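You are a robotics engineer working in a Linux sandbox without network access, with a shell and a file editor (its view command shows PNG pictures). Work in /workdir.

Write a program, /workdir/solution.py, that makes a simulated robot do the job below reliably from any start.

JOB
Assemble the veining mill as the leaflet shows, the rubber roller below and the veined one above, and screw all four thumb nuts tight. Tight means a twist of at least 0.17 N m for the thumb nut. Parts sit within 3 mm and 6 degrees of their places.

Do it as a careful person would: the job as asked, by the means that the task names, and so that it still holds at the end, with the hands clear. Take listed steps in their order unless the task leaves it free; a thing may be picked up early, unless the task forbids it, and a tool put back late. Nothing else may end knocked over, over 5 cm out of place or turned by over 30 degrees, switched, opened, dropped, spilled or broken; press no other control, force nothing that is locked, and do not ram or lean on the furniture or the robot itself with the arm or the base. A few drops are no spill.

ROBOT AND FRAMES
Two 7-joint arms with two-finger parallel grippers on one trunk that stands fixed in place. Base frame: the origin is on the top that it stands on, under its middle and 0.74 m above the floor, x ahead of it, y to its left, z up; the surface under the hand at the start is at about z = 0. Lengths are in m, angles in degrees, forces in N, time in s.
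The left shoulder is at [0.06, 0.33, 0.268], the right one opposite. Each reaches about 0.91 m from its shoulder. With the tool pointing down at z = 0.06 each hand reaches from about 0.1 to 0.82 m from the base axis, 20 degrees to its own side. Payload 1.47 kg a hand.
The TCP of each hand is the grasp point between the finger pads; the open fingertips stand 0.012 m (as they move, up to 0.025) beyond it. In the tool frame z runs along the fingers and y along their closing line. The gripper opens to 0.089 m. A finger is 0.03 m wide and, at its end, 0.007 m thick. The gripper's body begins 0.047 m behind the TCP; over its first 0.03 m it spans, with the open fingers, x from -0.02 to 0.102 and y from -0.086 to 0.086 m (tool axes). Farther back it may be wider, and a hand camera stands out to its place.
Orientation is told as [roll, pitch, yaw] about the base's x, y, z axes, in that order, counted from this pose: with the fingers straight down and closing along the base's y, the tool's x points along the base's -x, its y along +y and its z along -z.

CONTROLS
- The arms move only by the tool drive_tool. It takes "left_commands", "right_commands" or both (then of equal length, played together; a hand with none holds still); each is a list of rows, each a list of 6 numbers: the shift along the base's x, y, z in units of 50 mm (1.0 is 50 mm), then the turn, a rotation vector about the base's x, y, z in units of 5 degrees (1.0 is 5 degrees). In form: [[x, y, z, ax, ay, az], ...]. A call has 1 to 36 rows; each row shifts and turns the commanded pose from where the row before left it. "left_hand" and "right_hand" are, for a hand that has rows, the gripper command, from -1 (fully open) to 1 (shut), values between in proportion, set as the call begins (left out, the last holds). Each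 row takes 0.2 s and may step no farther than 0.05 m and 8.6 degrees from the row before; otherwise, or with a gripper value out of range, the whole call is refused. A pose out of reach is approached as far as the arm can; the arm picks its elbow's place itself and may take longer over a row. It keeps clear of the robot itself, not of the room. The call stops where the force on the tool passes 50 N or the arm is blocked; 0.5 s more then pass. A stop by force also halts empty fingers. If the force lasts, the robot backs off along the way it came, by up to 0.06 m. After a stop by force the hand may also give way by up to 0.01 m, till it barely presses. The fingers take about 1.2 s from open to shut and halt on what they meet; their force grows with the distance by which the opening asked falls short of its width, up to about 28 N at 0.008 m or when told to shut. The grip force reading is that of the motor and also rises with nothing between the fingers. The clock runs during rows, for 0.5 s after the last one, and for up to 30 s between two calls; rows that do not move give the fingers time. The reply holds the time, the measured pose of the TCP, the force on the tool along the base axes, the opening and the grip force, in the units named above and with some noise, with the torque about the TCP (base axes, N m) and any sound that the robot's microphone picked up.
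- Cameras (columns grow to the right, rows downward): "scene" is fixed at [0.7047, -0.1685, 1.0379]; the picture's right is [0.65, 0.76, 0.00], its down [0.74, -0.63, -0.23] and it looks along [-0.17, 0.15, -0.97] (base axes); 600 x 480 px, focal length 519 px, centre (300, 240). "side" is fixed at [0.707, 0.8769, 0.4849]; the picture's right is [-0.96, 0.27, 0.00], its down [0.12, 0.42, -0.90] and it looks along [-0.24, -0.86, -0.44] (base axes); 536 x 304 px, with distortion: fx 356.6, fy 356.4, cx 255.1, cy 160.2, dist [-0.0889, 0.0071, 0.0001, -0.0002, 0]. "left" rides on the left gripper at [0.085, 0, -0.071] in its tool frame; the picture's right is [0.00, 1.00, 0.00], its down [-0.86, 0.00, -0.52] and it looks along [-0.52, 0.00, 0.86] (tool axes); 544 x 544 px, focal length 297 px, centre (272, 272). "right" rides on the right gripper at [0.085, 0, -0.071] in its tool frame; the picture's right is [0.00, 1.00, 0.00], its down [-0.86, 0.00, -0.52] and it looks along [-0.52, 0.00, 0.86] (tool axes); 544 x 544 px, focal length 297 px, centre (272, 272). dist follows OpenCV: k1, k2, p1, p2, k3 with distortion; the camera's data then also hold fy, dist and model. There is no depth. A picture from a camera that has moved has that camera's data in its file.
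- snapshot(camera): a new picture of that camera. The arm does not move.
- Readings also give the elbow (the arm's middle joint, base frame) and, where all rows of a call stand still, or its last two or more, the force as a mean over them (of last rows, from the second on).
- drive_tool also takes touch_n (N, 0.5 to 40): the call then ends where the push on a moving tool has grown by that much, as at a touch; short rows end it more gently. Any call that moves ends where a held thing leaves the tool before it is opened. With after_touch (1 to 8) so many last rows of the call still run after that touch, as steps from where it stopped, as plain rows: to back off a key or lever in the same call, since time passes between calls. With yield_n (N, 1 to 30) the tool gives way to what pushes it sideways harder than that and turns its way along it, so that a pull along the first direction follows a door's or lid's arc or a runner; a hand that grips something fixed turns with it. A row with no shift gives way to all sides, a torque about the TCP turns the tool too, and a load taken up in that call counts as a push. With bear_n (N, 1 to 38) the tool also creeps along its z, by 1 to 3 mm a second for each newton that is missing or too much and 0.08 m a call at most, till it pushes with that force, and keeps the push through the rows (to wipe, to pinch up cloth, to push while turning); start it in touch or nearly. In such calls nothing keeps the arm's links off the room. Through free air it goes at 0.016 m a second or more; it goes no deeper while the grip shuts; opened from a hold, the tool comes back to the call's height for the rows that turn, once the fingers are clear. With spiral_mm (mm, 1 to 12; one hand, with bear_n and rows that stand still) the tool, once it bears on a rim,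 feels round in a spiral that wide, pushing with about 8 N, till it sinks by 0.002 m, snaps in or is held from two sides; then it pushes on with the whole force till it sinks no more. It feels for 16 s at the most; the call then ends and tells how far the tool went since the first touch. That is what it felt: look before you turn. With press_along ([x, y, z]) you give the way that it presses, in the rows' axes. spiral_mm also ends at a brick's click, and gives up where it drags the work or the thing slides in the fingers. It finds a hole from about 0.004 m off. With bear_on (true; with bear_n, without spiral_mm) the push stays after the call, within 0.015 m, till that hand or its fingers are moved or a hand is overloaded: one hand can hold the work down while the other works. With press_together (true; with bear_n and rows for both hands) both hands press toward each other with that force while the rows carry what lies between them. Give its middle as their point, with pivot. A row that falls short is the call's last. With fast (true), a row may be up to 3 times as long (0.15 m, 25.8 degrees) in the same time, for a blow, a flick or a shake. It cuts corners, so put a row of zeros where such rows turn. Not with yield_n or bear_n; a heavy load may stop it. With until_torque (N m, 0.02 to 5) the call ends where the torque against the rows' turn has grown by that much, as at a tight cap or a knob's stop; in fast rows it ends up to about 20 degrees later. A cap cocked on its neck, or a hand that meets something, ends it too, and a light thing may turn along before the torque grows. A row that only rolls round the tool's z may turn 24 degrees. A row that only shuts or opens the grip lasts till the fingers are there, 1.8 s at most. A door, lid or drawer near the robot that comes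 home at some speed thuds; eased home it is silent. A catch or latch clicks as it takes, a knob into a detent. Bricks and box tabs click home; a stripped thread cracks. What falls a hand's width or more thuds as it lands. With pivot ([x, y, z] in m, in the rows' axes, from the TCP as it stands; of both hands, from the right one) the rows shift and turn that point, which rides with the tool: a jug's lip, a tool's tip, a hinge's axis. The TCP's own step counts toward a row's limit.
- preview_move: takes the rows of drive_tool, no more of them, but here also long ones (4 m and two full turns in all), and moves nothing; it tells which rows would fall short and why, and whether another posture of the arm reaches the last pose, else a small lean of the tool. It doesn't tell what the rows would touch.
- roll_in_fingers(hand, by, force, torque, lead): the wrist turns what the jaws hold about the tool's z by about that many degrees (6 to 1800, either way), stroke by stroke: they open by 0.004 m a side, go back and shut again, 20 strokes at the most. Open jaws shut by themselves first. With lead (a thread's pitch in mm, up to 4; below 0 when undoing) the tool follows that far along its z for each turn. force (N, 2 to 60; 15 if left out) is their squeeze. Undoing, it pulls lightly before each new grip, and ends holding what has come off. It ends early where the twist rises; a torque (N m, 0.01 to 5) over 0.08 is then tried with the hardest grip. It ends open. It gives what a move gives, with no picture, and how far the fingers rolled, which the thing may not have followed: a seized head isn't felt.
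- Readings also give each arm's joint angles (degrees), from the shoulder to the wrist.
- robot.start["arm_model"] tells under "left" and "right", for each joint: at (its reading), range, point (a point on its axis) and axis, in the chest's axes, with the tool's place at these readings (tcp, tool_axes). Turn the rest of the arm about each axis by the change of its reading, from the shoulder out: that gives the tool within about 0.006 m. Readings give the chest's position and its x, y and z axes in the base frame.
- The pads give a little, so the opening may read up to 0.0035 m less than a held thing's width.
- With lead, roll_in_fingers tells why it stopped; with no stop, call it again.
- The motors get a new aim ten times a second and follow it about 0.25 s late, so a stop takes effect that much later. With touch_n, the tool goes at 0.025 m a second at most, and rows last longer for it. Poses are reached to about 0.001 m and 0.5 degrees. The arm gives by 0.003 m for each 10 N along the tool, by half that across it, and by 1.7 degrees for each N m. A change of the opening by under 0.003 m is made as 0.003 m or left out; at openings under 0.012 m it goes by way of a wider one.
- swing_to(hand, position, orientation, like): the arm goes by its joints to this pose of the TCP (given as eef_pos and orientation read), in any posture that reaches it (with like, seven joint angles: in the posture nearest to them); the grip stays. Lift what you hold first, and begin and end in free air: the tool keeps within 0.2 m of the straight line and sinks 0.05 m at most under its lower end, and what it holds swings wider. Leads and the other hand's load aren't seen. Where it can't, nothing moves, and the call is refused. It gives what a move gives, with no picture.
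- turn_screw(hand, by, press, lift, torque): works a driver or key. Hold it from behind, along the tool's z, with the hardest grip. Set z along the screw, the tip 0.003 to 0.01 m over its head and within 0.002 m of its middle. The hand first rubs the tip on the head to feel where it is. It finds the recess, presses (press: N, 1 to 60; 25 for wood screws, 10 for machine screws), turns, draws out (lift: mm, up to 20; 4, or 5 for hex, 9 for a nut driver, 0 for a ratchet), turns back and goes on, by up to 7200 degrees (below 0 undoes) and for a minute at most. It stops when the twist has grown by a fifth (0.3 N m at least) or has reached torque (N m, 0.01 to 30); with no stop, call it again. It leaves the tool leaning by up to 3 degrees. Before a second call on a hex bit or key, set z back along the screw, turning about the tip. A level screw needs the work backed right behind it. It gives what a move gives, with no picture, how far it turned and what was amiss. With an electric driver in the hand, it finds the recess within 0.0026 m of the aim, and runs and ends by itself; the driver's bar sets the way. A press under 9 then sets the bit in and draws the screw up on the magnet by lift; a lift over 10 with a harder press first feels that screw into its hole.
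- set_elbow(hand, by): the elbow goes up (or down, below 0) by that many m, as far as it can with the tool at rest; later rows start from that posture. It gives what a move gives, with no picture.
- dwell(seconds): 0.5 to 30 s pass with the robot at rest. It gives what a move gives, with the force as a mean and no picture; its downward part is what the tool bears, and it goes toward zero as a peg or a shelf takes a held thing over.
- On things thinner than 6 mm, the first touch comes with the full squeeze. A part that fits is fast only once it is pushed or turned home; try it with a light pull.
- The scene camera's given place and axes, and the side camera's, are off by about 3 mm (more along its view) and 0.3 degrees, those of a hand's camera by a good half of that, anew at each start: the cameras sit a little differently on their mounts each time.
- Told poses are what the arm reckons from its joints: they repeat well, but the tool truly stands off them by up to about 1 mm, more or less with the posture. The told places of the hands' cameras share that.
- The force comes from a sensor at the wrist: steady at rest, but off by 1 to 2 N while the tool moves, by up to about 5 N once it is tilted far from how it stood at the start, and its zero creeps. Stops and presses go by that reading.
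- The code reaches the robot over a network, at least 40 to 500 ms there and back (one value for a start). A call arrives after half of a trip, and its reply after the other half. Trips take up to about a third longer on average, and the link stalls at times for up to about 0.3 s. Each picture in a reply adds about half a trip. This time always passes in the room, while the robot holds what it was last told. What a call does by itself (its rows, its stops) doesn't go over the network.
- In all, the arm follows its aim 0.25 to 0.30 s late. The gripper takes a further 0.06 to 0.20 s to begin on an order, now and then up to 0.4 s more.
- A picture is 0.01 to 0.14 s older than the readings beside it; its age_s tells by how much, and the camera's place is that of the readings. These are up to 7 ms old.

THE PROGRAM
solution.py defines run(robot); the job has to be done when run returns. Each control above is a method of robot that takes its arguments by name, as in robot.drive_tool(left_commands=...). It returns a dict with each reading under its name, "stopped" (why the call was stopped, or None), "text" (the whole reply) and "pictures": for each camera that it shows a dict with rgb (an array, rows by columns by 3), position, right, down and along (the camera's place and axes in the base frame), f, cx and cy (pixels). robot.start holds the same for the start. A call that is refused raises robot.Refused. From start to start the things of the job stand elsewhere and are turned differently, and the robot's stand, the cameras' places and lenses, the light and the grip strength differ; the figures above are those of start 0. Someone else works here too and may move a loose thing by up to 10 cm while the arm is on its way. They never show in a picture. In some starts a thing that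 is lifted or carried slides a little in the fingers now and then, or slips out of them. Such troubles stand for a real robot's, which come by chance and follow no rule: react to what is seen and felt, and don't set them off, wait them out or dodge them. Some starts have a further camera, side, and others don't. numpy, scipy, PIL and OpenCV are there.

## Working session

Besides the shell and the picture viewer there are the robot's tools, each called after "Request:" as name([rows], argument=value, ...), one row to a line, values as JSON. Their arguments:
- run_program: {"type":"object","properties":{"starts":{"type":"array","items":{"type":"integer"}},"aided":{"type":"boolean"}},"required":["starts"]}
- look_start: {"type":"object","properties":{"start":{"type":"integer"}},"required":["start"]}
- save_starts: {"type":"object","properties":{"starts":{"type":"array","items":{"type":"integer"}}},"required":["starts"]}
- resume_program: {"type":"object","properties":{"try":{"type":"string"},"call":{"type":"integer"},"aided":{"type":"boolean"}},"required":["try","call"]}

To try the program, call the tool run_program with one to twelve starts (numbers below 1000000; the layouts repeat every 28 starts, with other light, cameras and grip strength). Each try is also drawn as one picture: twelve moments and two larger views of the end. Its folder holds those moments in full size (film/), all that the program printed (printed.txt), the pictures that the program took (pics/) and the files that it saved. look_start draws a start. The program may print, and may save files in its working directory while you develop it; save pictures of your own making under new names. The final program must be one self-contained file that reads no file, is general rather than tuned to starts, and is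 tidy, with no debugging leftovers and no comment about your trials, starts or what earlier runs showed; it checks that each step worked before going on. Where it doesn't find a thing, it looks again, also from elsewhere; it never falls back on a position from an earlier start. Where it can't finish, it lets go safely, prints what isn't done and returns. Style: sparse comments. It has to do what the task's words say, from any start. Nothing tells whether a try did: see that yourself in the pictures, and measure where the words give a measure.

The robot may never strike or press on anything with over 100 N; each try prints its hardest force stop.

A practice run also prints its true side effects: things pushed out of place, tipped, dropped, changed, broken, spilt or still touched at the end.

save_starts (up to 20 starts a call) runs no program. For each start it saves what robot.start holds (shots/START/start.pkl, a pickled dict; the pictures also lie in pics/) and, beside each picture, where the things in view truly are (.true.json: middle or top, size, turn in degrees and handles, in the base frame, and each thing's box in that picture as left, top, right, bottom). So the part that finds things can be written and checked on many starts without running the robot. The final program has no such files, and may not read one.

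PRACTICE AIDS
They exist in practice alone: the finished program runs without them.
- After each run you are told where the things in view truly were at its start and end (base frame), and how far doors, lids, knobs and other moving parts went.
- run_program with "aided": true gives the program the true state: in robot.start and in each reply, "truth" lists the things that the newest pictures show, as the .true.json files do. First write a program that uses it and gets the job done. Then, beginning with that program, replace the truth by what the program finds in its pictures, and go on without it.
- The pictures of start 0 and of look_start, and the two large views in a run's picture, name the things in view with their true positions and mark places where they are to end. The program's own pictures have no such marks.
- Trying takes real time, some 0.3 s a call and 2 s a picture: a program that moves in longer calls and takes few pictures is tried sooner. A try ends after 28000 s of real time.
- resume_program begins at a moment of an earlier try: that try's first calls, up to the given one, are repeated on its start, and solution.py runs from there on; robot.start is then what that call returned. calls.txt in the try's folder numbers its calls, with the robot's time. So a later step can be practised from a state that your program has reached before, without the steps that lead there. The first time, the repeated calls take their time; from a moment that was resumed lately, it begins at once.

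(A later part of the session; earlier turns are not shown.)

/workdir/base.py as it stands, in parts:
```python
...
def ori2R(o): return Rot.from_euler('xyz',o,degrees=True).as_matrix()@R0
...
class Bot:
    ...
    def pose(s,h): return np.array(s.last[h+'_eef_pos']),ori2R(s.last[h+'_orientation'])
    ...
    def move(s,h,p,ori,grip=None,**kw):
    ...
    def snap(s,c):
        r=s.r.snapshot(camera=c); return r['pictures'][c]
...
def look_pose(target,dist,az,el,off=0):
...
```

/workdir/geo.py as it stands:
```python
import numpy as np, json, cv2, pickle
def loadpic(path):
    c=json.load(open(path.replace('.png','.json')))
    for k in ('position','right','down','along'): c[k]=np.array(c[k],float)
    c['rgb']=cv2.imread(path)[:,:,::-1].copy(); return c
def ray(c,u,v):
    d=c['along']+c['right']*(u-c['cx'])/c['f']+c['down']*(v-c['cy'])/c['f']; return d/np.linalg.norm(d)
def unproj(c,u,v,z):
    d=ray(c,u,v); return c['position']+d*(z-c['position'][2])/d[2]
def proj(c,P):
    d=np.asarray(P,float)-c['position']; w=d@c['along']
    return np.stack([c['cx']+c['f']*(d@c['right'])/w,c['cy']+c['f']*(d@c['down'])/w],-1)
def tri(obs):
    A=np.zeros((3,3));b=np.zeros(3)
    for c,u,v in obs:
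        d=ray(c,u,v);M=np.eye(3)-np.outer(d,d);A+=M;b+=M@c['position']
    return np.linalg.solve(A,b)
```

View /workdir/v/a.png

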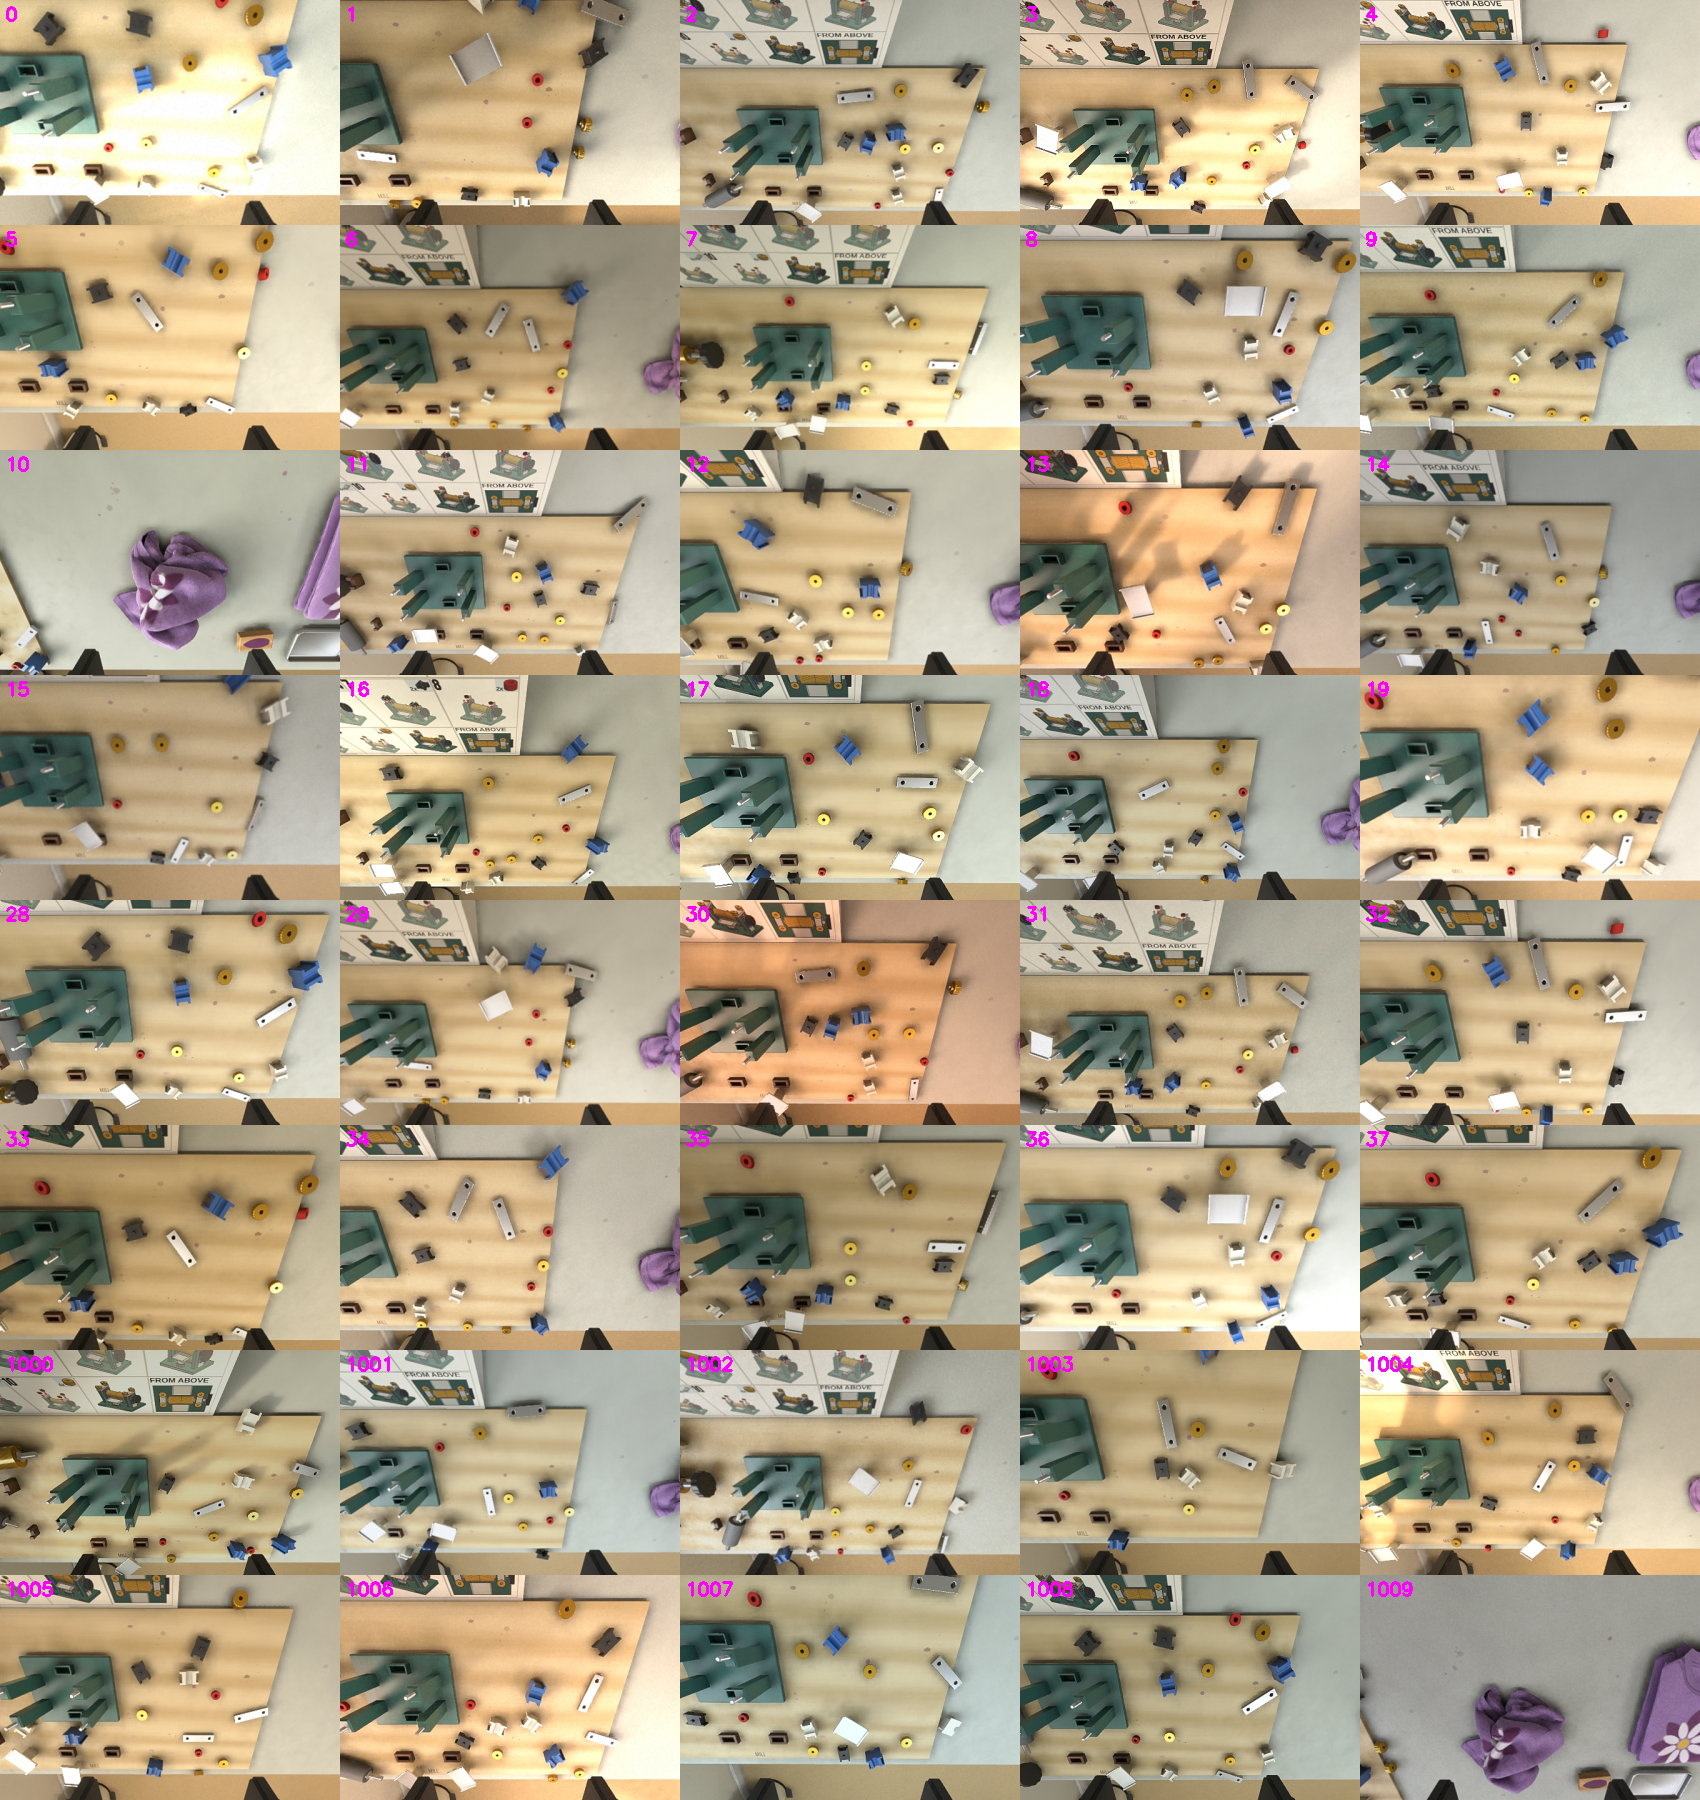

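```bash
cd /workdir; cat > exp.py <<'E'
def g(w): return float(np.clip(1-2*w/0.089,-1,1))
def run(robot):
    b=Bot(robot)
    r=b.move('right',[0.40,-0.35,0.35],[0,0,0])
    items=[('bot',0.439,0.237,-143,0.026,0.024),('mid',0.448,0.376,9,0.040,0.024),('top',0.451,0.322,-141,0.024,0.024),('pad',0.537,0.171,0,0.0235,0.017),
       ('bar',0.598,0.178,157,0.0235,0.018),('nut',0.597,0.313,0,0.024,0.024),('feed',0.603,0.037,-101,0.058,0.058)]
    for n,x,y,yaw,z,w in items:
        print('==',n)
        a=(yaw+90+30)%180-30
        b.move('left',[x,y,0.2],[0,0,a],grip=-1)
        for az in (a,a+60,a+120):
            p,R=look_pose([x,y,z-0.003],0.125,az,65,18); b.move('left',p,R); b.snap('left')
        b.move('left',[x,y,0.12],[0,0,a],grip=g(w+0.02))
        b.move('left',[x,y,z+0.04],[0,0,a]); b.snap('left')
        r=b.move('left',[x,y,z+0.003],[0,0,a],touch_n=5); b.snap('left')
        pg,Rg=b.pose('left')
        r=b.last=robot.drive_tool(left_commands=[[0]*6],left_hand=1); print(r['left_gripper_width'],r['left_grasp_force'],r['left_ft_force'])
        b.move('left',pg+[0,0,0.2],Rg); b.snap('left')
        H=np.array([0.45,0.05,0.30])
        b.move('left',H,[0,0,90])
        p,R=look_pose(H-[0,0,0.01],0.125,90,0,27)
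        b.move('right',p+[0,-0.1,0],R); b.move('right',p,R); b.snap('right')
        b.move('left',H,[0,0,135]); b.snap('right')
        b.move('left',H,[0,0,178]); b.snap('right')
        Rr=Rot.from_euler('x',-50,degrees=True).as_matrix()
        b.move('left',H,Rr@ori2R([0,0,178])); b.snap('right')
        b.move('left',H,Rr@ori2R([0,0,90])); b.snap('right')
        b.move('left',H,[0,0,90])
        b.move('right',p+[0,-0.2,0],R)
        b.move('left',pg+[0,0,0.2],Rg); b.move('left',pg+[0,0,0.02],Rg); b.move('left',pg,Rg,touch_n=4)
        b.last=robot.drive_tool(left_commands=[[0]*6],left_hand=g(w+0.02))
        b.move('left',pg+[0,0,0.2],Rg)
E
cat base.py exp.py > solution.py
```

```text
(no output)
```

Request:
run_program(starts=[9])

```text
start 9: the program ran to its end; ended at 408 s after 239 calls; force stops 0; side effects: pressed on wallx+ with the arm or base; picture: runs/007_start9/film.png
truly, at the start (base frame, m): feed plate middle [0.603, 0.037, 0.036], turned -101.0 degrees; bottom bearing middle [0.439, 0.237, 0.022], turned -143.0 degrees; middle bearing middle [0.396, 0.427, 0.03], turned 36.0 degrees; top bearing middle [0.532, 0.017, 0.02], turned -172.0 degrees; spring pad middle [0.322, 0.067, 0.015], turned -110.0 degrees; yoke bar middle [0.352, 0.323, 0.014], turned -136.0 degrees; feed plate middle [0.596, -0.162, 0.036], turned -14.0 degrees; bottom bearing middle [0.527, -0.054, 0.022], turned -174.0 degrees; middle bearing middle [0.448, 0.376, 0.03], turned 9.0 degrees; top bearing middle [0.451, 0.322, 0.02], turned -141.0 degrees; spring pad middle [0.537, 0.171, 0.015], turned -63.0 degrees; yoke bar middle [0.598, 0.178, 0.014], turned 157.0 degrees; rubber roller middle [0.566, -0.322, 0.029], turned -129.0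 degrees; veined roller middle [0.415, -0.234, 0.043], turned 90.0 degrees; thumb nut middle [0.597, 0.313, 0.017], turned -152.0 degrees; thumb nut middle [0.297, 0.383, 0.017], turned -170.0 degrees
truly, at the end (base frame, m): feed plate middle [0.602, 0.036, 0.036], turned -101.0 degrees; bottom bearing middle [0.439, 0.237, 0.022], turned -143.0 degrees; middle bearing middle [0.396, 0.427, 0.03], turned 36.0 degrees; top bearing middle [0.532, 0.017, 0.02], turned -172.0 degrees; spring pad middle [0.322, 0.067, 0.015], turned -110.0 degrees; yoke bar middle [0.352, 0.323, 0.014], turned -136.0 degrees; feed plate middle [0.596, -0.162, 0.036], turned -14.0 degrees; bottom bearing middle [0.527, -0.054, 0.022], turned -174.0 degrees; middle bearing middle [0.448, 0.376, 0.03], turned 9.0 degrees; top bearing middle [0.451, 0.321, 0.02], turned -141.0 degrees; spring pad middle [0.482, 0.179, 0.015], turned -63.0 degrees; yoke bar middle [0.597, 0.178, 0.014], turned 157.0 degrees; rubber roller middle [0.573, -0.328, 0.029], turned -129.0 degrees; veined roller middle [0.415, -0.234, 0.043], turned 90.0 degrees; thumb nut middle [0.597, 0.312, 0.017], turned -152.0 degrees; thumb nut middle [0.297, 0.383, 0.017], turned -170.0 degrees
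14.1, 87.3, -9.6, 58.7, -157.2]
left [0.603 0.037 0.098] [0.6029, 0.0366, 0.0976] [0.2, 0.2, -10.6] None [17.7, 37.0, 13.8, 87.9, -10.1, 56.5, -156.2]
left [0.603 0.037 0.061] [0.6028, 0.0368, 0.0612] [0.1, 0.1, -11.1] None [17.6, 40.0, 13.6, 89.4, -11.2, 52.1, -156.0]
0.0576 27.2 [-0.3, -0.1, 0.4]
left [0.6028 0.0368 0.2612] [0.603, 0.0374, 0.2605] [0.1, 0.1, -11.1] None [16.7, 30.4, 17.0, 71.4, -8.8, 79.5, -158.0]
left [0.45 0.05 0.3 ] [0.4494, 0.0505, 0.2996] [-0.3, 0.0, 89.7] None [23.6, -0.2, 12.2, 105.4, -0.2, 74.6, -54.4]
right [ 0.45   -0.098   0.3696] [0.4163, -0.2882, 0.3337] [6.5, -18.1, 18.3] stopped in row 2 (right hand): the arm was blocked (forearm on something outside); the commanded pose is now the measured one [47.9, -46.7, -34.1, 136.5, -19.4, 66.6, -175.4]
right [0.45   0.002  0.3696] [0.4166, -0.2872, 0.3338] [6.4, -18.4, 18.5] stopped in row 2 (right hand): the arm was blocked (forearm on something outside); the commanded pose is now the measured one [47.9, -46.8, -34.0, 136.7, -19.5, 66.2, -175.3]
left [0.45 0.05 0.3 ] [0.4497, 0.0499, 0.3] [-0.1, 0.0, 135.0] None [23.4, 0.2, 12.4, 104.9, -0.2, 75.0, -9.1]
left [0.45 0.05 0.3 ] [0.4511, 0.0491, 0.2995] [0.0, 0.1, 177.8] None [23.3, 0.4, 12.5, 104.7, -0.1, 74.9, 33.6]
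left [0.45 0.05 0.3 ] [0.4494, 0.0511, 0.301] [50.3, 1.4, 178.7] None [20.6, -11.5, -2.7, 129.8, 57.8, 59.2, -14.6]
left [0.45 0.05 0.3 ] [0.4497, 0.0493, 0.2995] [0.2, 50.1, 90.6] None [24.8, -11.6, -6.2, 130.1, 57.2, 57.7, -101.8]
left [0.45 0.05 0.3 ] [0.4503, 0.0505, 0.3002] [0.1, -0.2, 89.8] None [26.3, 0.3, 9.4, 104.6, -0.2, 75.3, -54.5]
right [ 0.45   -0.198   0.3696] [0.4166, -0.2873, 0.3333] [6.2, -18.3, 18.5] stopped in row 2 (right hand): the arm was blocked (forearm on something outside); the commanded pose is now the measured one [47.9, -46.7, -34.0, 136.7, -19.7, 66.3, -175.3]
left [0.6028 0.0368 0.2612] [0.6033, 0.0378, 0.2615] [0.1, -0.3, -10.8] None [17.4, 30.0, 15.9, 71.9, -8.2, 79.0, -158.0]
left [0.6028 0.0368 0.0812] [0.6025, 0.037, 0.081] [0.1, 0.3, -11.4] None [17.8, 38.3, 13.5, 88.6, -10.2, 54.7, -157.0]
left [0.6028 0.0368 0.0612] [0.6028, 0.0361, 0.0617] [0.0, 0.3, -10.9] stopped in row 1 (left hand): the force on the tool changed by as much as was asked; the commanded pose now lies on the row's line, as far along as the tool got [18.0, 40.1, 13.2, 89.1, -10.7, 52.4, -156.2]
left [0.6028 0.0368 0.2612] [0.6032, 0.0368, 0.2616] [0.4, -0.1, -11.4] None [17.2, 30.4, 16.6, 71.2, -8.9, 79.6, -158.2]
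```

```bash
cd /workdir; cut -c1-210 runs/007_start9/printed.txt | grep -n -E "^right|^==|^0\.|stopped" | cut -c1-250 | head -40; python3 -c "
import cv2,glob,numpy as np
fs=sorted(glob.glob('runs/007_start9/pics/*left.png'))[1:]
print(len(fs))
rows=[]
for k in range(7):
    f=fs[k*6:k*6+6]
    ims=[cv2.resize(cv2.imread(x)[76:276,172:372],(330,330),interpolation=cv2.INTER_CUBIC) for x in f[:3]]+[cv2.resize(cv2.imread(x)[170:450,132:412],(330,330),interpolation=cv2.INTER_CUBIC) for x in f[3:]]
    rows.append(np.hstack(ims))
cv2.imwrite('v/a.png',np.vstack(rows[:4]));cv2.imwrite('v/b.png',np.vstack(rows[4:]))
"
```

```text
1:right [ 0.4  -0.35  0.35] [0.3999, -0.3489, 0.3499] [0.0, 0.0, 0.0] None [47.6, -35.5, -35.9, 121.3, -19.8, 88.7, -162.5]
2:== bot
9:left [0.439 0.237 0.029] [0.4394, 0.2366, 0.0327] [0.0, 0.0, 127.1] stopped in row 1 (left hand): the force on the tool changed by as much as was asked; the commanded pose now lies on the row's line, as far alo
10:0.024 28.3 [1.3, 0.4, 2.7]
13:right [ 0.45   -0.098   0.3696] [0.4054, -0.321, 0.3515] [6.3, -7.3, 7.3] stopped in row 4 (right hand): the arm was blocked (forearm on something outside); the commanded pose is now the measured one [52.1, -43
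14:right [0.45   0.002  0.3696] [0.4061, -0.3174, 0.351] [5.9, -8.1, 7.8] stopped in row 2 (right hand): the arm was blocked (forearm on something outside); the commanded pose is now the measured one [48.5, -41.7,
20:right [ 0.45   -0.198   0.3696] [0.4073, -0.3138, 0.3508] [7.1, -10.2, 10.1] stopped in row 3 (right hand): the arm was blocked (forearm on something outside); the commanded pose is now the measured one [47.6, 
23:left [0.4394 0.2366 0.0327] [0.4399, 0.2361, 0.0343] [0.3, 0.0, 127.0] stopped in row 1 (left hand): the force on the tool changed by as much as was asked; the commanded pose now lies on the row's line, as far 
25:== mid
33:0.024 27.8 [-0.2, -0.2, 0.5]
36:right [ 0.45   -0.098   0.3696] [0.4082, -0.3064, 0.3479] [8.4, -12.1, 11.8] stopped in row 3 (right hand): the arm was blocked (forearm on something outside); the commanded pose is now the measured one [46.0, 
37:right [0.45   0.002  0.3696] [0.4102, -0.295, 0.3488] [9.8, -14.4, 13.6] stopped in row 3 (right hand): the arm was blocked (forearm on something outside); the commanded pose is now the measured one [45.2, -43.
43:right [ 0.45   -0.198   0.3696] [0.4106, -0.2926, 0.3465] [10.1, -16.2, 15.4] stopped in row 2 (right hand): the arm was blocked (forearm on something outside); the commanded pose is now the measured one [47.3,
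48:== top
55:left [0.451 0.322 0.027] [0.4515, 0.3225, 0.0329] [0.1, 0.1, 129.0] stopped in row 1 (left hand): the force on the tool changed by as much as was asked; the commanded pose now lies on the row's line, as far alo
56:0.024 28.3 [-1.3, -0.1, 3.2]
59:right [ 0.45   -0.098   0.3696] [0.4113, -0.2919, 0.3461] [9.7, -16.4, 15.6] stopped in row 2 (right hand): the arm was blocked (forearm on something outside); the commanded pose is now the measured one [47.4, 
60:right [0.45   0.002  0.3696] [0.4117, -0.2919, 0.346] [9.4, -16.6, 15.7] stopped in row 2 (right hand): the arm was blocked (forearm on something outside); the commanded pose is now the measured one [47.4, -46.
66:right [ 0.45   -0.198   0.3696] [0.4117, -0.2925, 0.3456] [9.1, -16.6, 15.7] stopped in row 2 (right hand): the arm was blocked (forearm on something outside); the commanded pose is now the measured one [47.5, 
67:left [0.4515 0.3225 0.2329] [0.4515, 0.3144, 0.2355] [0.4, 0.1, 128.2] stopped in row 7 (right hand): the arm was blocked (forearm on something outside); the commanded pose is now the measured one [10.2, -15.0,
71:== pad
78:left [0.537  0.171  0.0265] [0.5376, 0.1711, 0.0337] [0.2, 0.0, 90.4] stopped in row 1 (left hand): the force on the tool changed by as much as was asked; the commanded pose now lies on the row's line, as far a
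79:0.0 22.4 [-0.2, -0.3, 0.4]
82:right [ 0.45   -0.098   0.3696] [0.4115, -0.2915, 0.3433] [8.8, -16.6, 16.0] stopped in row 2 (right hand): the arm was blocked (forearm on something outside); the commanded pose is now the measured one [47.5, 
83:right [0.45   0.002  0.3696] [0.4129, -0.2889, 0.3415] [8.6, -17.2, 16.3] stopped in row 2 (right hand): the arm was blocked (forearm on something outside); the commanded pose is now the measured one [47.6, -46
89:right [ 0.45   -0.198   0.3696] [0.4138, -0.2891, 0.3408] [7.9, -17.5, 16.9] stopped in row 2 (right hand): the arm was blocked (forearm on something outside); the commanded pose is now the measured one [47.7, 
90:left [0.5376 0.1711 0.2337] [0.536, 0.1703, 0.2327] [0.5, 0.1, 90.2] stopped in row 4 (right hand): the arm was blocked (forearm on something outside); the commanded pose is now the measured one [18.2, 6.4, 0.3
94:== bar
101:left [0.598  0.178  0.0265] [0.5969, 0.1789, 0.0334] [-0.1, 0.0, 67.0] stopped in row 1 (left hand): the force on the tool changed by as much as was asked; the commanded pose now lies on the row's line, as far 
102:0.018 27.8 [0.5, 0.4, 2.3]
105:right [ 0.45   -0.098   0.3696] [0.4157, -0.2894, 0.339] [7.4, -17.9, 17.5] stopped in row 2 (right hand): the arm was blocked (forearm on something outside); the commanded pose is now the measured one [47.7, -
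106:right [0.45   0.002  0.3696] [0.4158, -0.2898, 0.3385] [7.4, -17.8, 17.6] stopped in row 2 (right hand): the arm was blocked (forearm on something outside); the commanded pose is now the measured one [47.7, -46
112:right [ 0.45   -0.198   0.3696] [0.4157, -0.2903, 0.3381] [7.1, -17.8, 17.6] stopped in row 2 (right hand): the arm was blocked (forearm on something outside); the commanded pose is now the measured one [47.7, 
117:== nut
118:left [0.597 0.313 0.2  ] [0.598, 0.3055, 0.2028] [0.1, -0.4, 89.0] stopped in row 4 (right hand): the arm was blocked (forearm on something outside); the commanded pose is now the measured one [6.0, 14.4, -3.5,
124:left [0.597 0.313 0.027] [0.5971, 0.313, 0.0329] [0.0, 0.0, 90.1] stopped in row 1 (left hand): the force on the tool changed by as much as was asked; the commanded pose now lies on the row's line, as far along
125:0.0245 27.7 [-1.6, 0.1, 4.5]
128:right [ 0.45   -0.098   0.3696] [0.4154, -0.2876, 0.3356] [6.9, -18.1, 18.0] stopped in row 2 (right hand): the arm was blocked (forearm on something outside); the commanded pose is now the measured one [47.8, 
129:right [0.45   0.002  0.3696] [0.4162, -0.2877, 0.3353] [6.9, -18.1, 18.0] stopped in row 2 (right hand): the arm was blocked (forearm on something outside); the commanded pose is now the measured one [47.8, -46
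135:right [ 0.45   -0.198   0.3696] [0.4161, -0.288, 0.3348] [6.7, -18.1, 18.1] stopped in row 2 (right hand): the arm was blocked (forearm on something outside); the commanded pose is now the measured one [47.8, -
42
```

View /workdir/v/a.png

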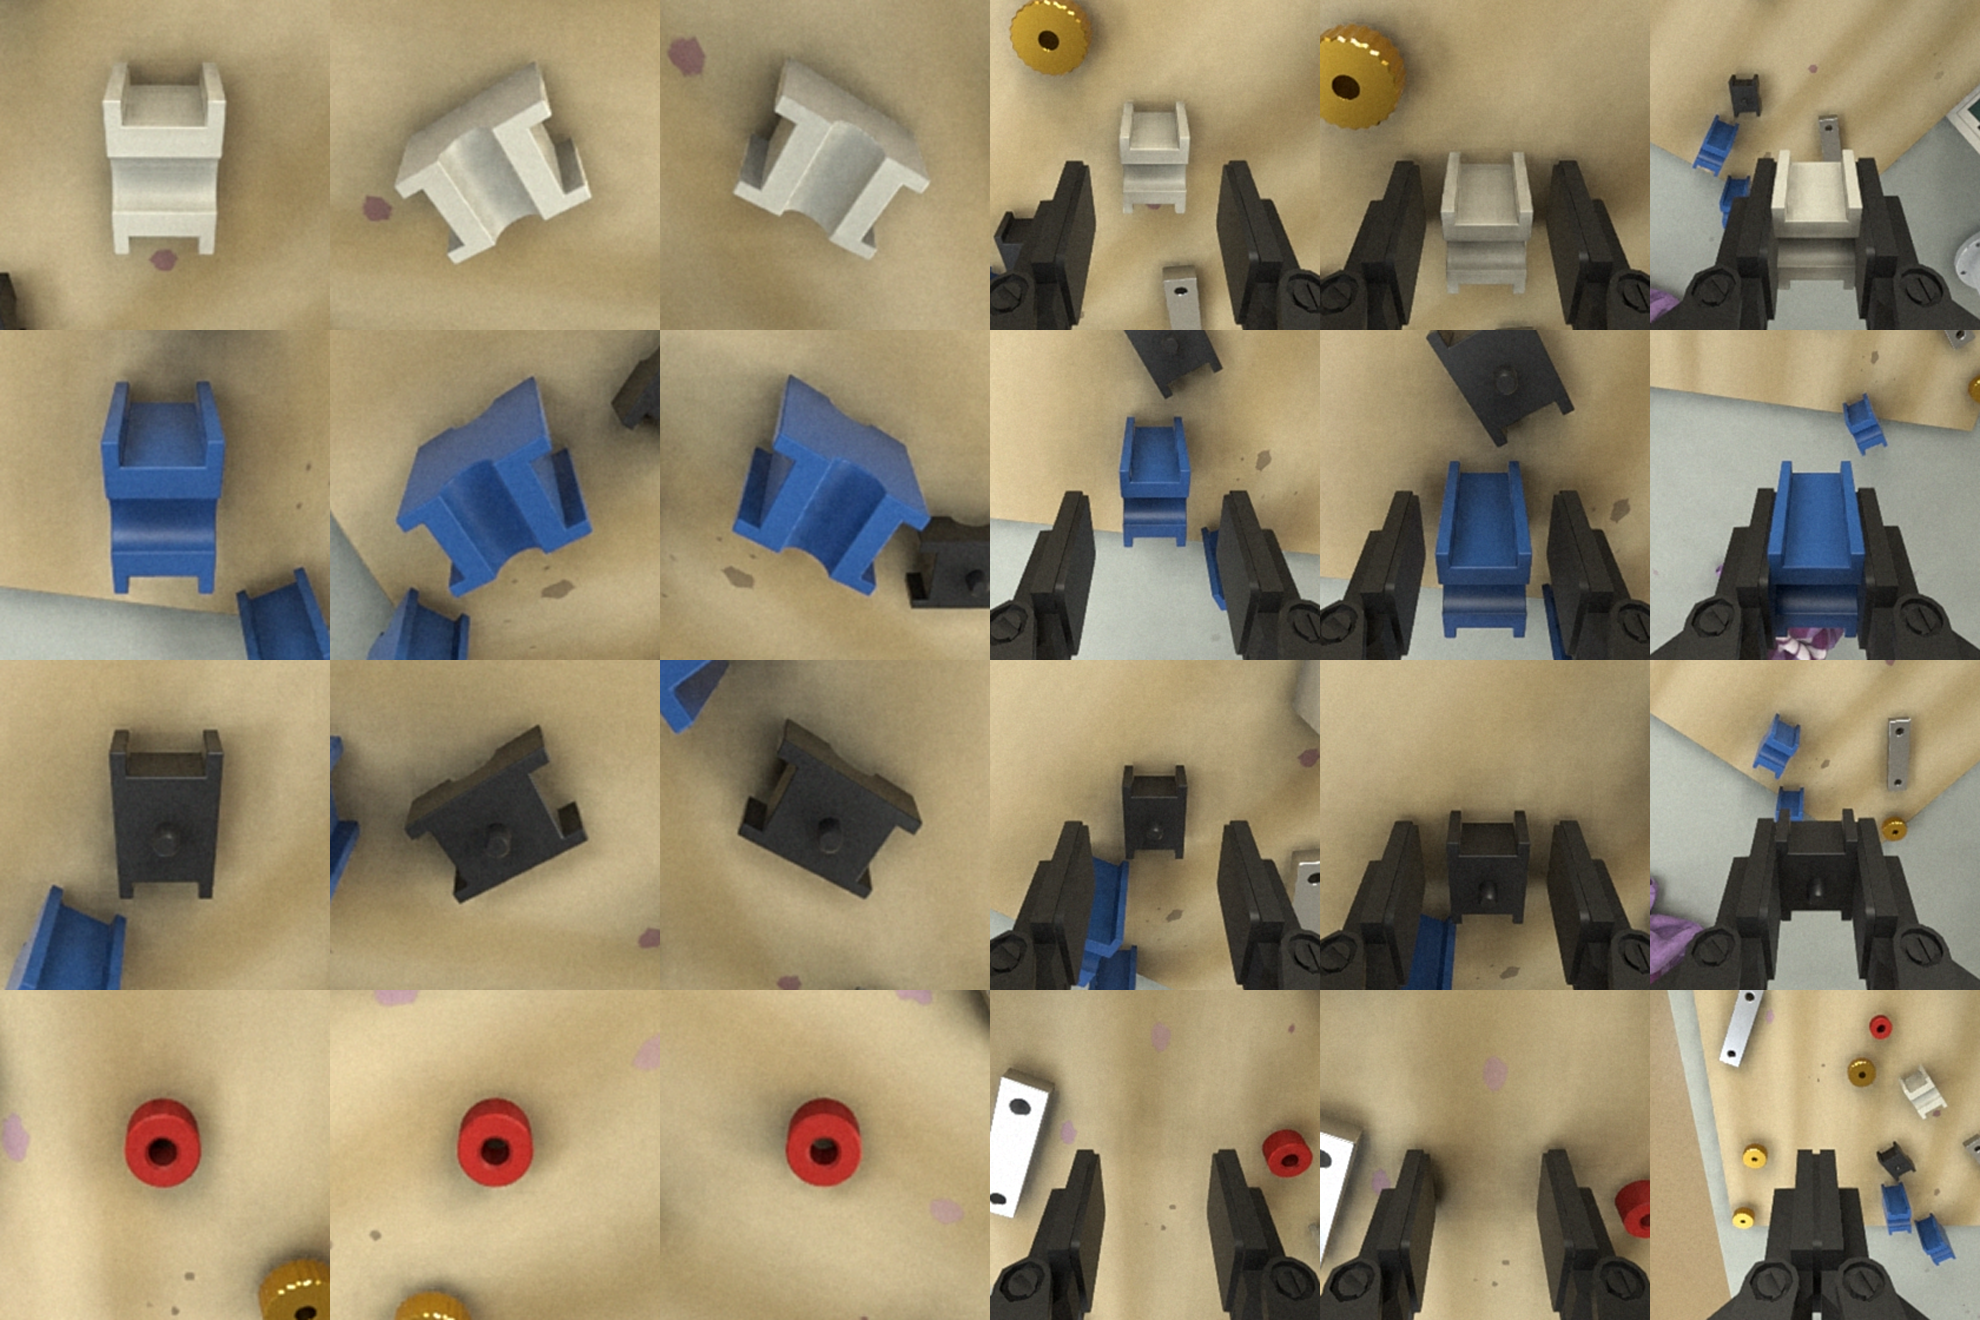

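View /workdir/v/b.png

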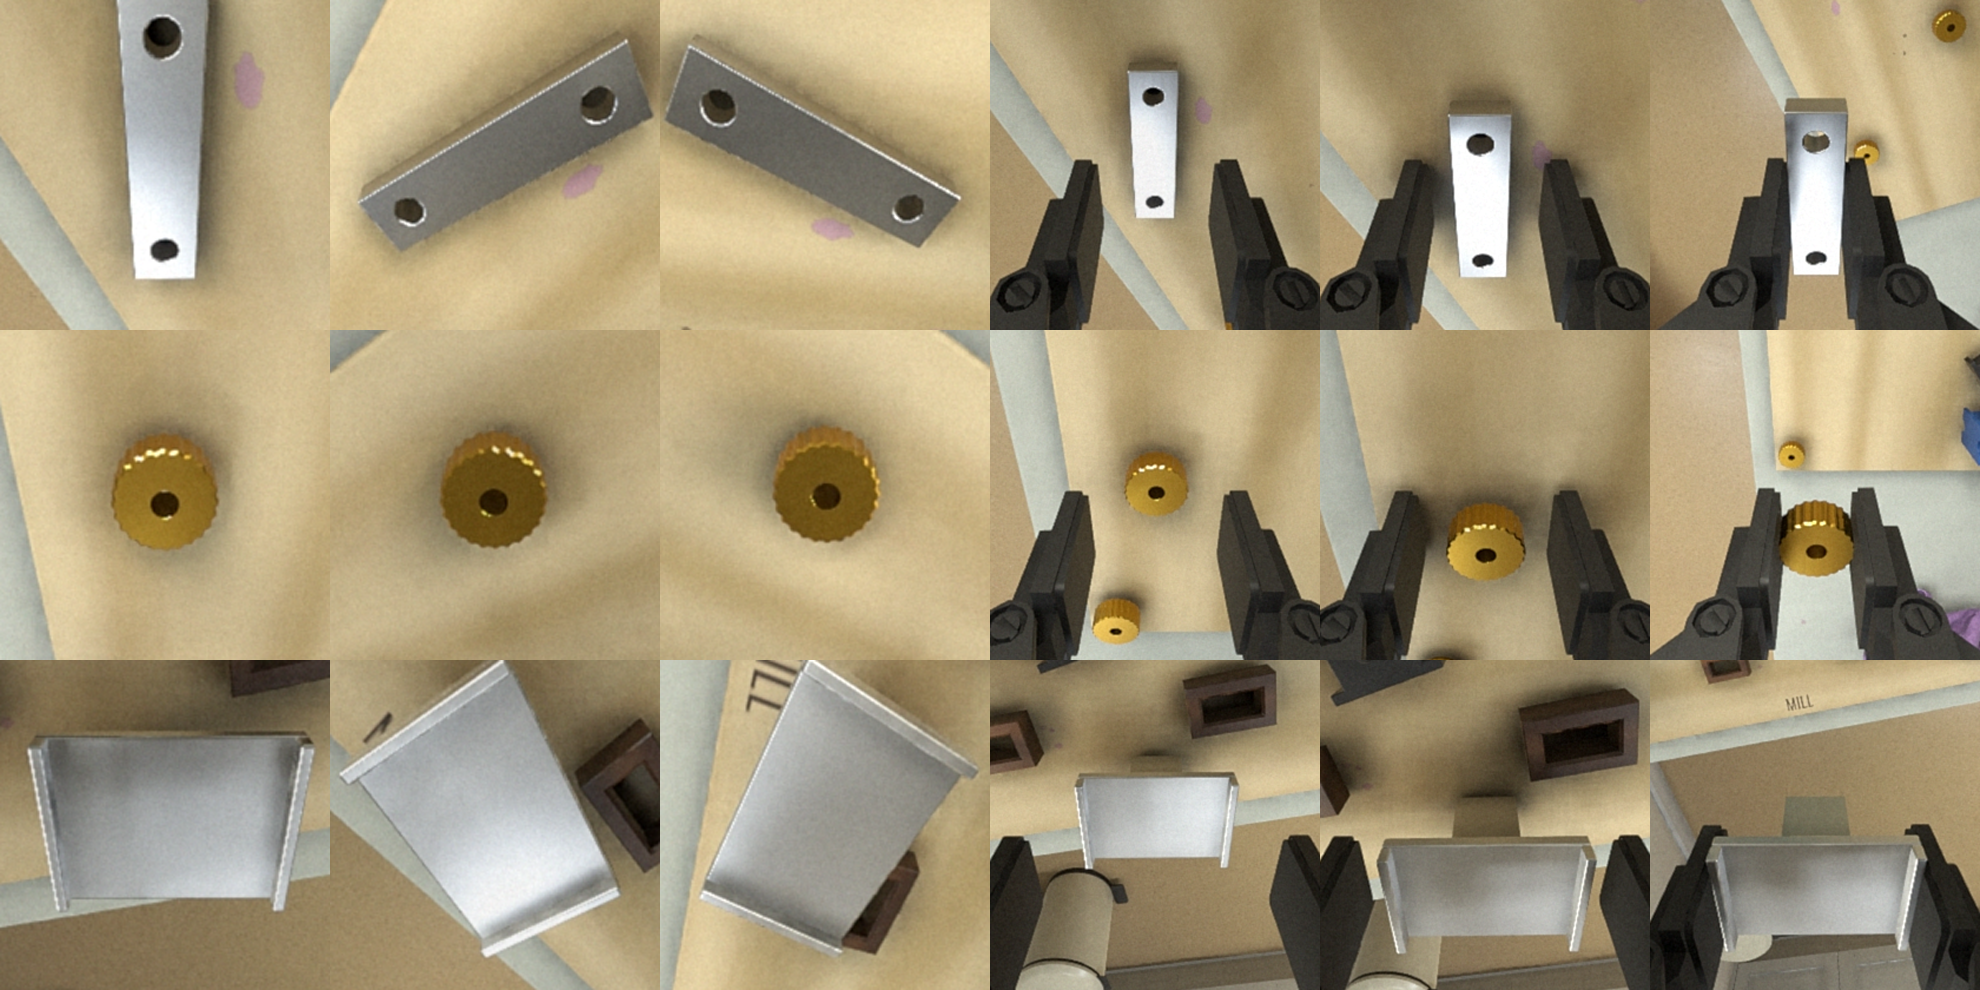

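```bash
cd /workdir; cat >> geo.py <<'E'
from scipy.spatial.transform import Rotation as Rot
def fk(m,q,chest=np.array([0,0,0.268])):
    R=np.eye(3);t=np.zeros(3);P=[];A=[]
    for i in range(7):
        p=R@np.array(m['point'][i])+t;a=R@np.array(m['axis'][i]);a/=np.linalg.norm(a);P.append(p+chest);A.append(a)
        Ri=Rot.from_rotvec(a*np.radians(q[i]-m['at'][i])).as_matrix();R=Ri@R;t=Ri@(t-p)+p
    return np.array(P),np.array(A),R@np.array(m['tcp'])+t+chest,R@np.array(m['tool_axes']).T
E
python3 -c "
from geo import *
np.set_printoptions(precision=4,suppress=True)
s=pickle.load(open('shots/9/start.pkl','rb'))
m=s['arm_model']['right']
for q in ([47.6, -35.5, -35.9, 121.3, -19.8, 88.7, -162.5],[47.9, -46.7, -34.1, 136.5, -19.4, 66.6, -175.4],[0]*7): print(*fk(m,q),sep='\n')
print(*fk(s['arm_model']['left'],[0]*7),sep='\n')
c2=loadpic('shots/6/pics/000_scene.png')
print([unproj(c2,u*.75,(v-640)*.75,0.0).round(3) for u,v in [(0,800),(125,705),(0,1000),(105,1195),(800,790)]])
c2=loadpic('shots/2/pics/000_scene.png')
print([unproj(c2,u*.75,(v-640)*.75,0.0).round(3) for u,v in [(135,805),(380,660),(800,780),(640,690),(560,1270)]])
print([unproj(c2,u*.75,(v-640)*.75,-0.74).round(3) for u,v in [(0,1115),(215,965)]])
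"; grep -n "^right" runs/007_start9/printed.txt | head -3
```

```text
[[ 0.06   -0.33    0.268 ]
 [ 0.06   -0.33    0.268 ]
 [-0.0547 -0.4556  0.5066]
 [-0.0087 -0.4508  0.5313]
 [ 0.3272 -0.3724  0.597 ]
 [ 0.3272 -0.3724  0.597 ]
 [ 0.3999 -0.3493  0.5   ]]
[[ 0.      0.      1.    ]
 [-0.7385  0.6743  0.    ]
 [-0.3916 -0.4289  0.8141]
 [-0.2764  0.8987  0.3405]
 [ 0.9534  0.3011 -0.021 ]
 [-0.3012  0.9536  0.002 ]
 [ 0.0011  0.0025 -1.    ]]
[ 0.4    -0.3489  0.3502]
[[-1.     -0.0005  0.0011]
 [-0.0004  1.      0.0025]
 [-0.0011  0.0025 -1.    ]]
[[ 0.06   -0.33    0.268 ]
 [ 0.06   -0.33    0.268 ]
 [-0.0829 -0.4882  0.469 ]
 [-0.0412 -0.4858  0.5007]
 [ 0.2866 -0.3672  0.5428]
 [ 0.2866 -0.3672  0.5428]
 [ 0.3779 -0.319   0.4754]]
[[ 0.      0.      1.    ]
 [-0.742   0.6704  0.    ]
 [-0.4879 -0.54    0.6858]
 [-0.3567  0.8404  0.408 ]
 [ 0.9023  0.4231 -0.0826]
 [-0.4169  0.9052  0.0828]
 [ 0.2576  0.2051 -0.9442]]
[ 0.4165 -0.2882  0.334 ]
[[-0.9023 -0.3456  0.2576]
 [-0.2985  0.9321  0.2051]
 [-0.311   0.1082 -0.9442]]
[[ 0.06   -0.33    0.268 ]
 [ 0.06   -0.33    0.268 ]
 [ 0.0601 -0.33    0.561 ]
 [ 0.1125 -0.33    0.5611]
 [ 0.035  -0.33    0.9035]
 [ 0.035  -0.33    0.9035]
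 [-0.0411 -0.33    1.0006]]
[[ 0.      0.      1.    ]
 [-0.      1.      0.    ]
 [-0.      0.      1.    ]
 [-0.0001  1.      0.    ]
 [-0.     -0.      1.    ]
 [-0.0001  1.     -0.    ]
 [-0.0001  0.0001  1.    ]]
[-0.0411 -0.33    1.1504]
[[-1.      0.0001 -0.0001]
 [-0.0001 -1.      0.0001]
 [-0.0001  0.0001  1.    ]]
[[ 0.06    0.33    0.268 ]
 [ 0.06    0.33    0.268 ]
 [ 0.06    0.33    0.5611]
 [ 0.1125  0.33    0.5611]
 [ 0.035   0.33    0.9036]
 [ 0.035   0.33    0.9036]
 [-0.0411  0.33    1.0006]]
[[ 0.      0.     -1.    ]
 [-0.0001  1.      0.    ]
 [-0.      0.     -1.    ]
 [-0.      1.     -0.0001]
 [-0.     -0.     -1.    ]
 [-0.0001  1.     -0.0001]
 [-0.     -0.0001 -1.    ]]
[-0.0411  0.3299  1.1504]
[[-1.      0.0002  0.    ]
 [-0.0002 -1.      0.0001]
 [ 0.      0.0001  1.    ]]
[array([-0.191, -0.446,  0.   ]), array([-0.286, -0.118,  0.   ]), array([ 0.238, -0.596,  0.   ]), array([ 0.664, -0.559,  0.   ]), array([0.693, 1.029, 0.   ])]
[array([ 0.644, -0.574,  0.   ]), array([ 0.067, -0.534,  0.   ]), array([-0.344,  0.22 ,  0.   ]), array([-0.275, -0.13 ,  0.   ]), array([0.636, 0.539, 0.   ])]
[array([ 1.284, -0.586, -0.74 ]), array([ 0.644, -0.56 , -0.74 ])]
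1:right [ 0.4  -0.35  0.35] [0.3999, -0.3489, 0.3499] [0.0, 0.0, 0.0] None [47.6, -35.5, -35.9, 121.3, -19.8, 88.7, -162.5]
13:right [ 0.45   -0.098   0.3696] [0.4054, -0.321, 0.3515] [6.3, -7.3, 7.3] stopped in row 4 (right hand): the arm was blocked (forearm on something outside); the commanded pose is now the measured one [52.1, -43.2, -37.3, 126.3, -20.3, 81.7, -165.2]
14:right [0.45   0.002  0.3696] [0.4061, -0.3174, 0.351] [5.9, -8.1, 7.8] stopped in row 2 (right hand): the arm was blocked (forearm on something outside); the commanded pose is now the measured one [48.5, -41.7, -34.8, 127.1, -18.4, 79.9, -167.2]
```

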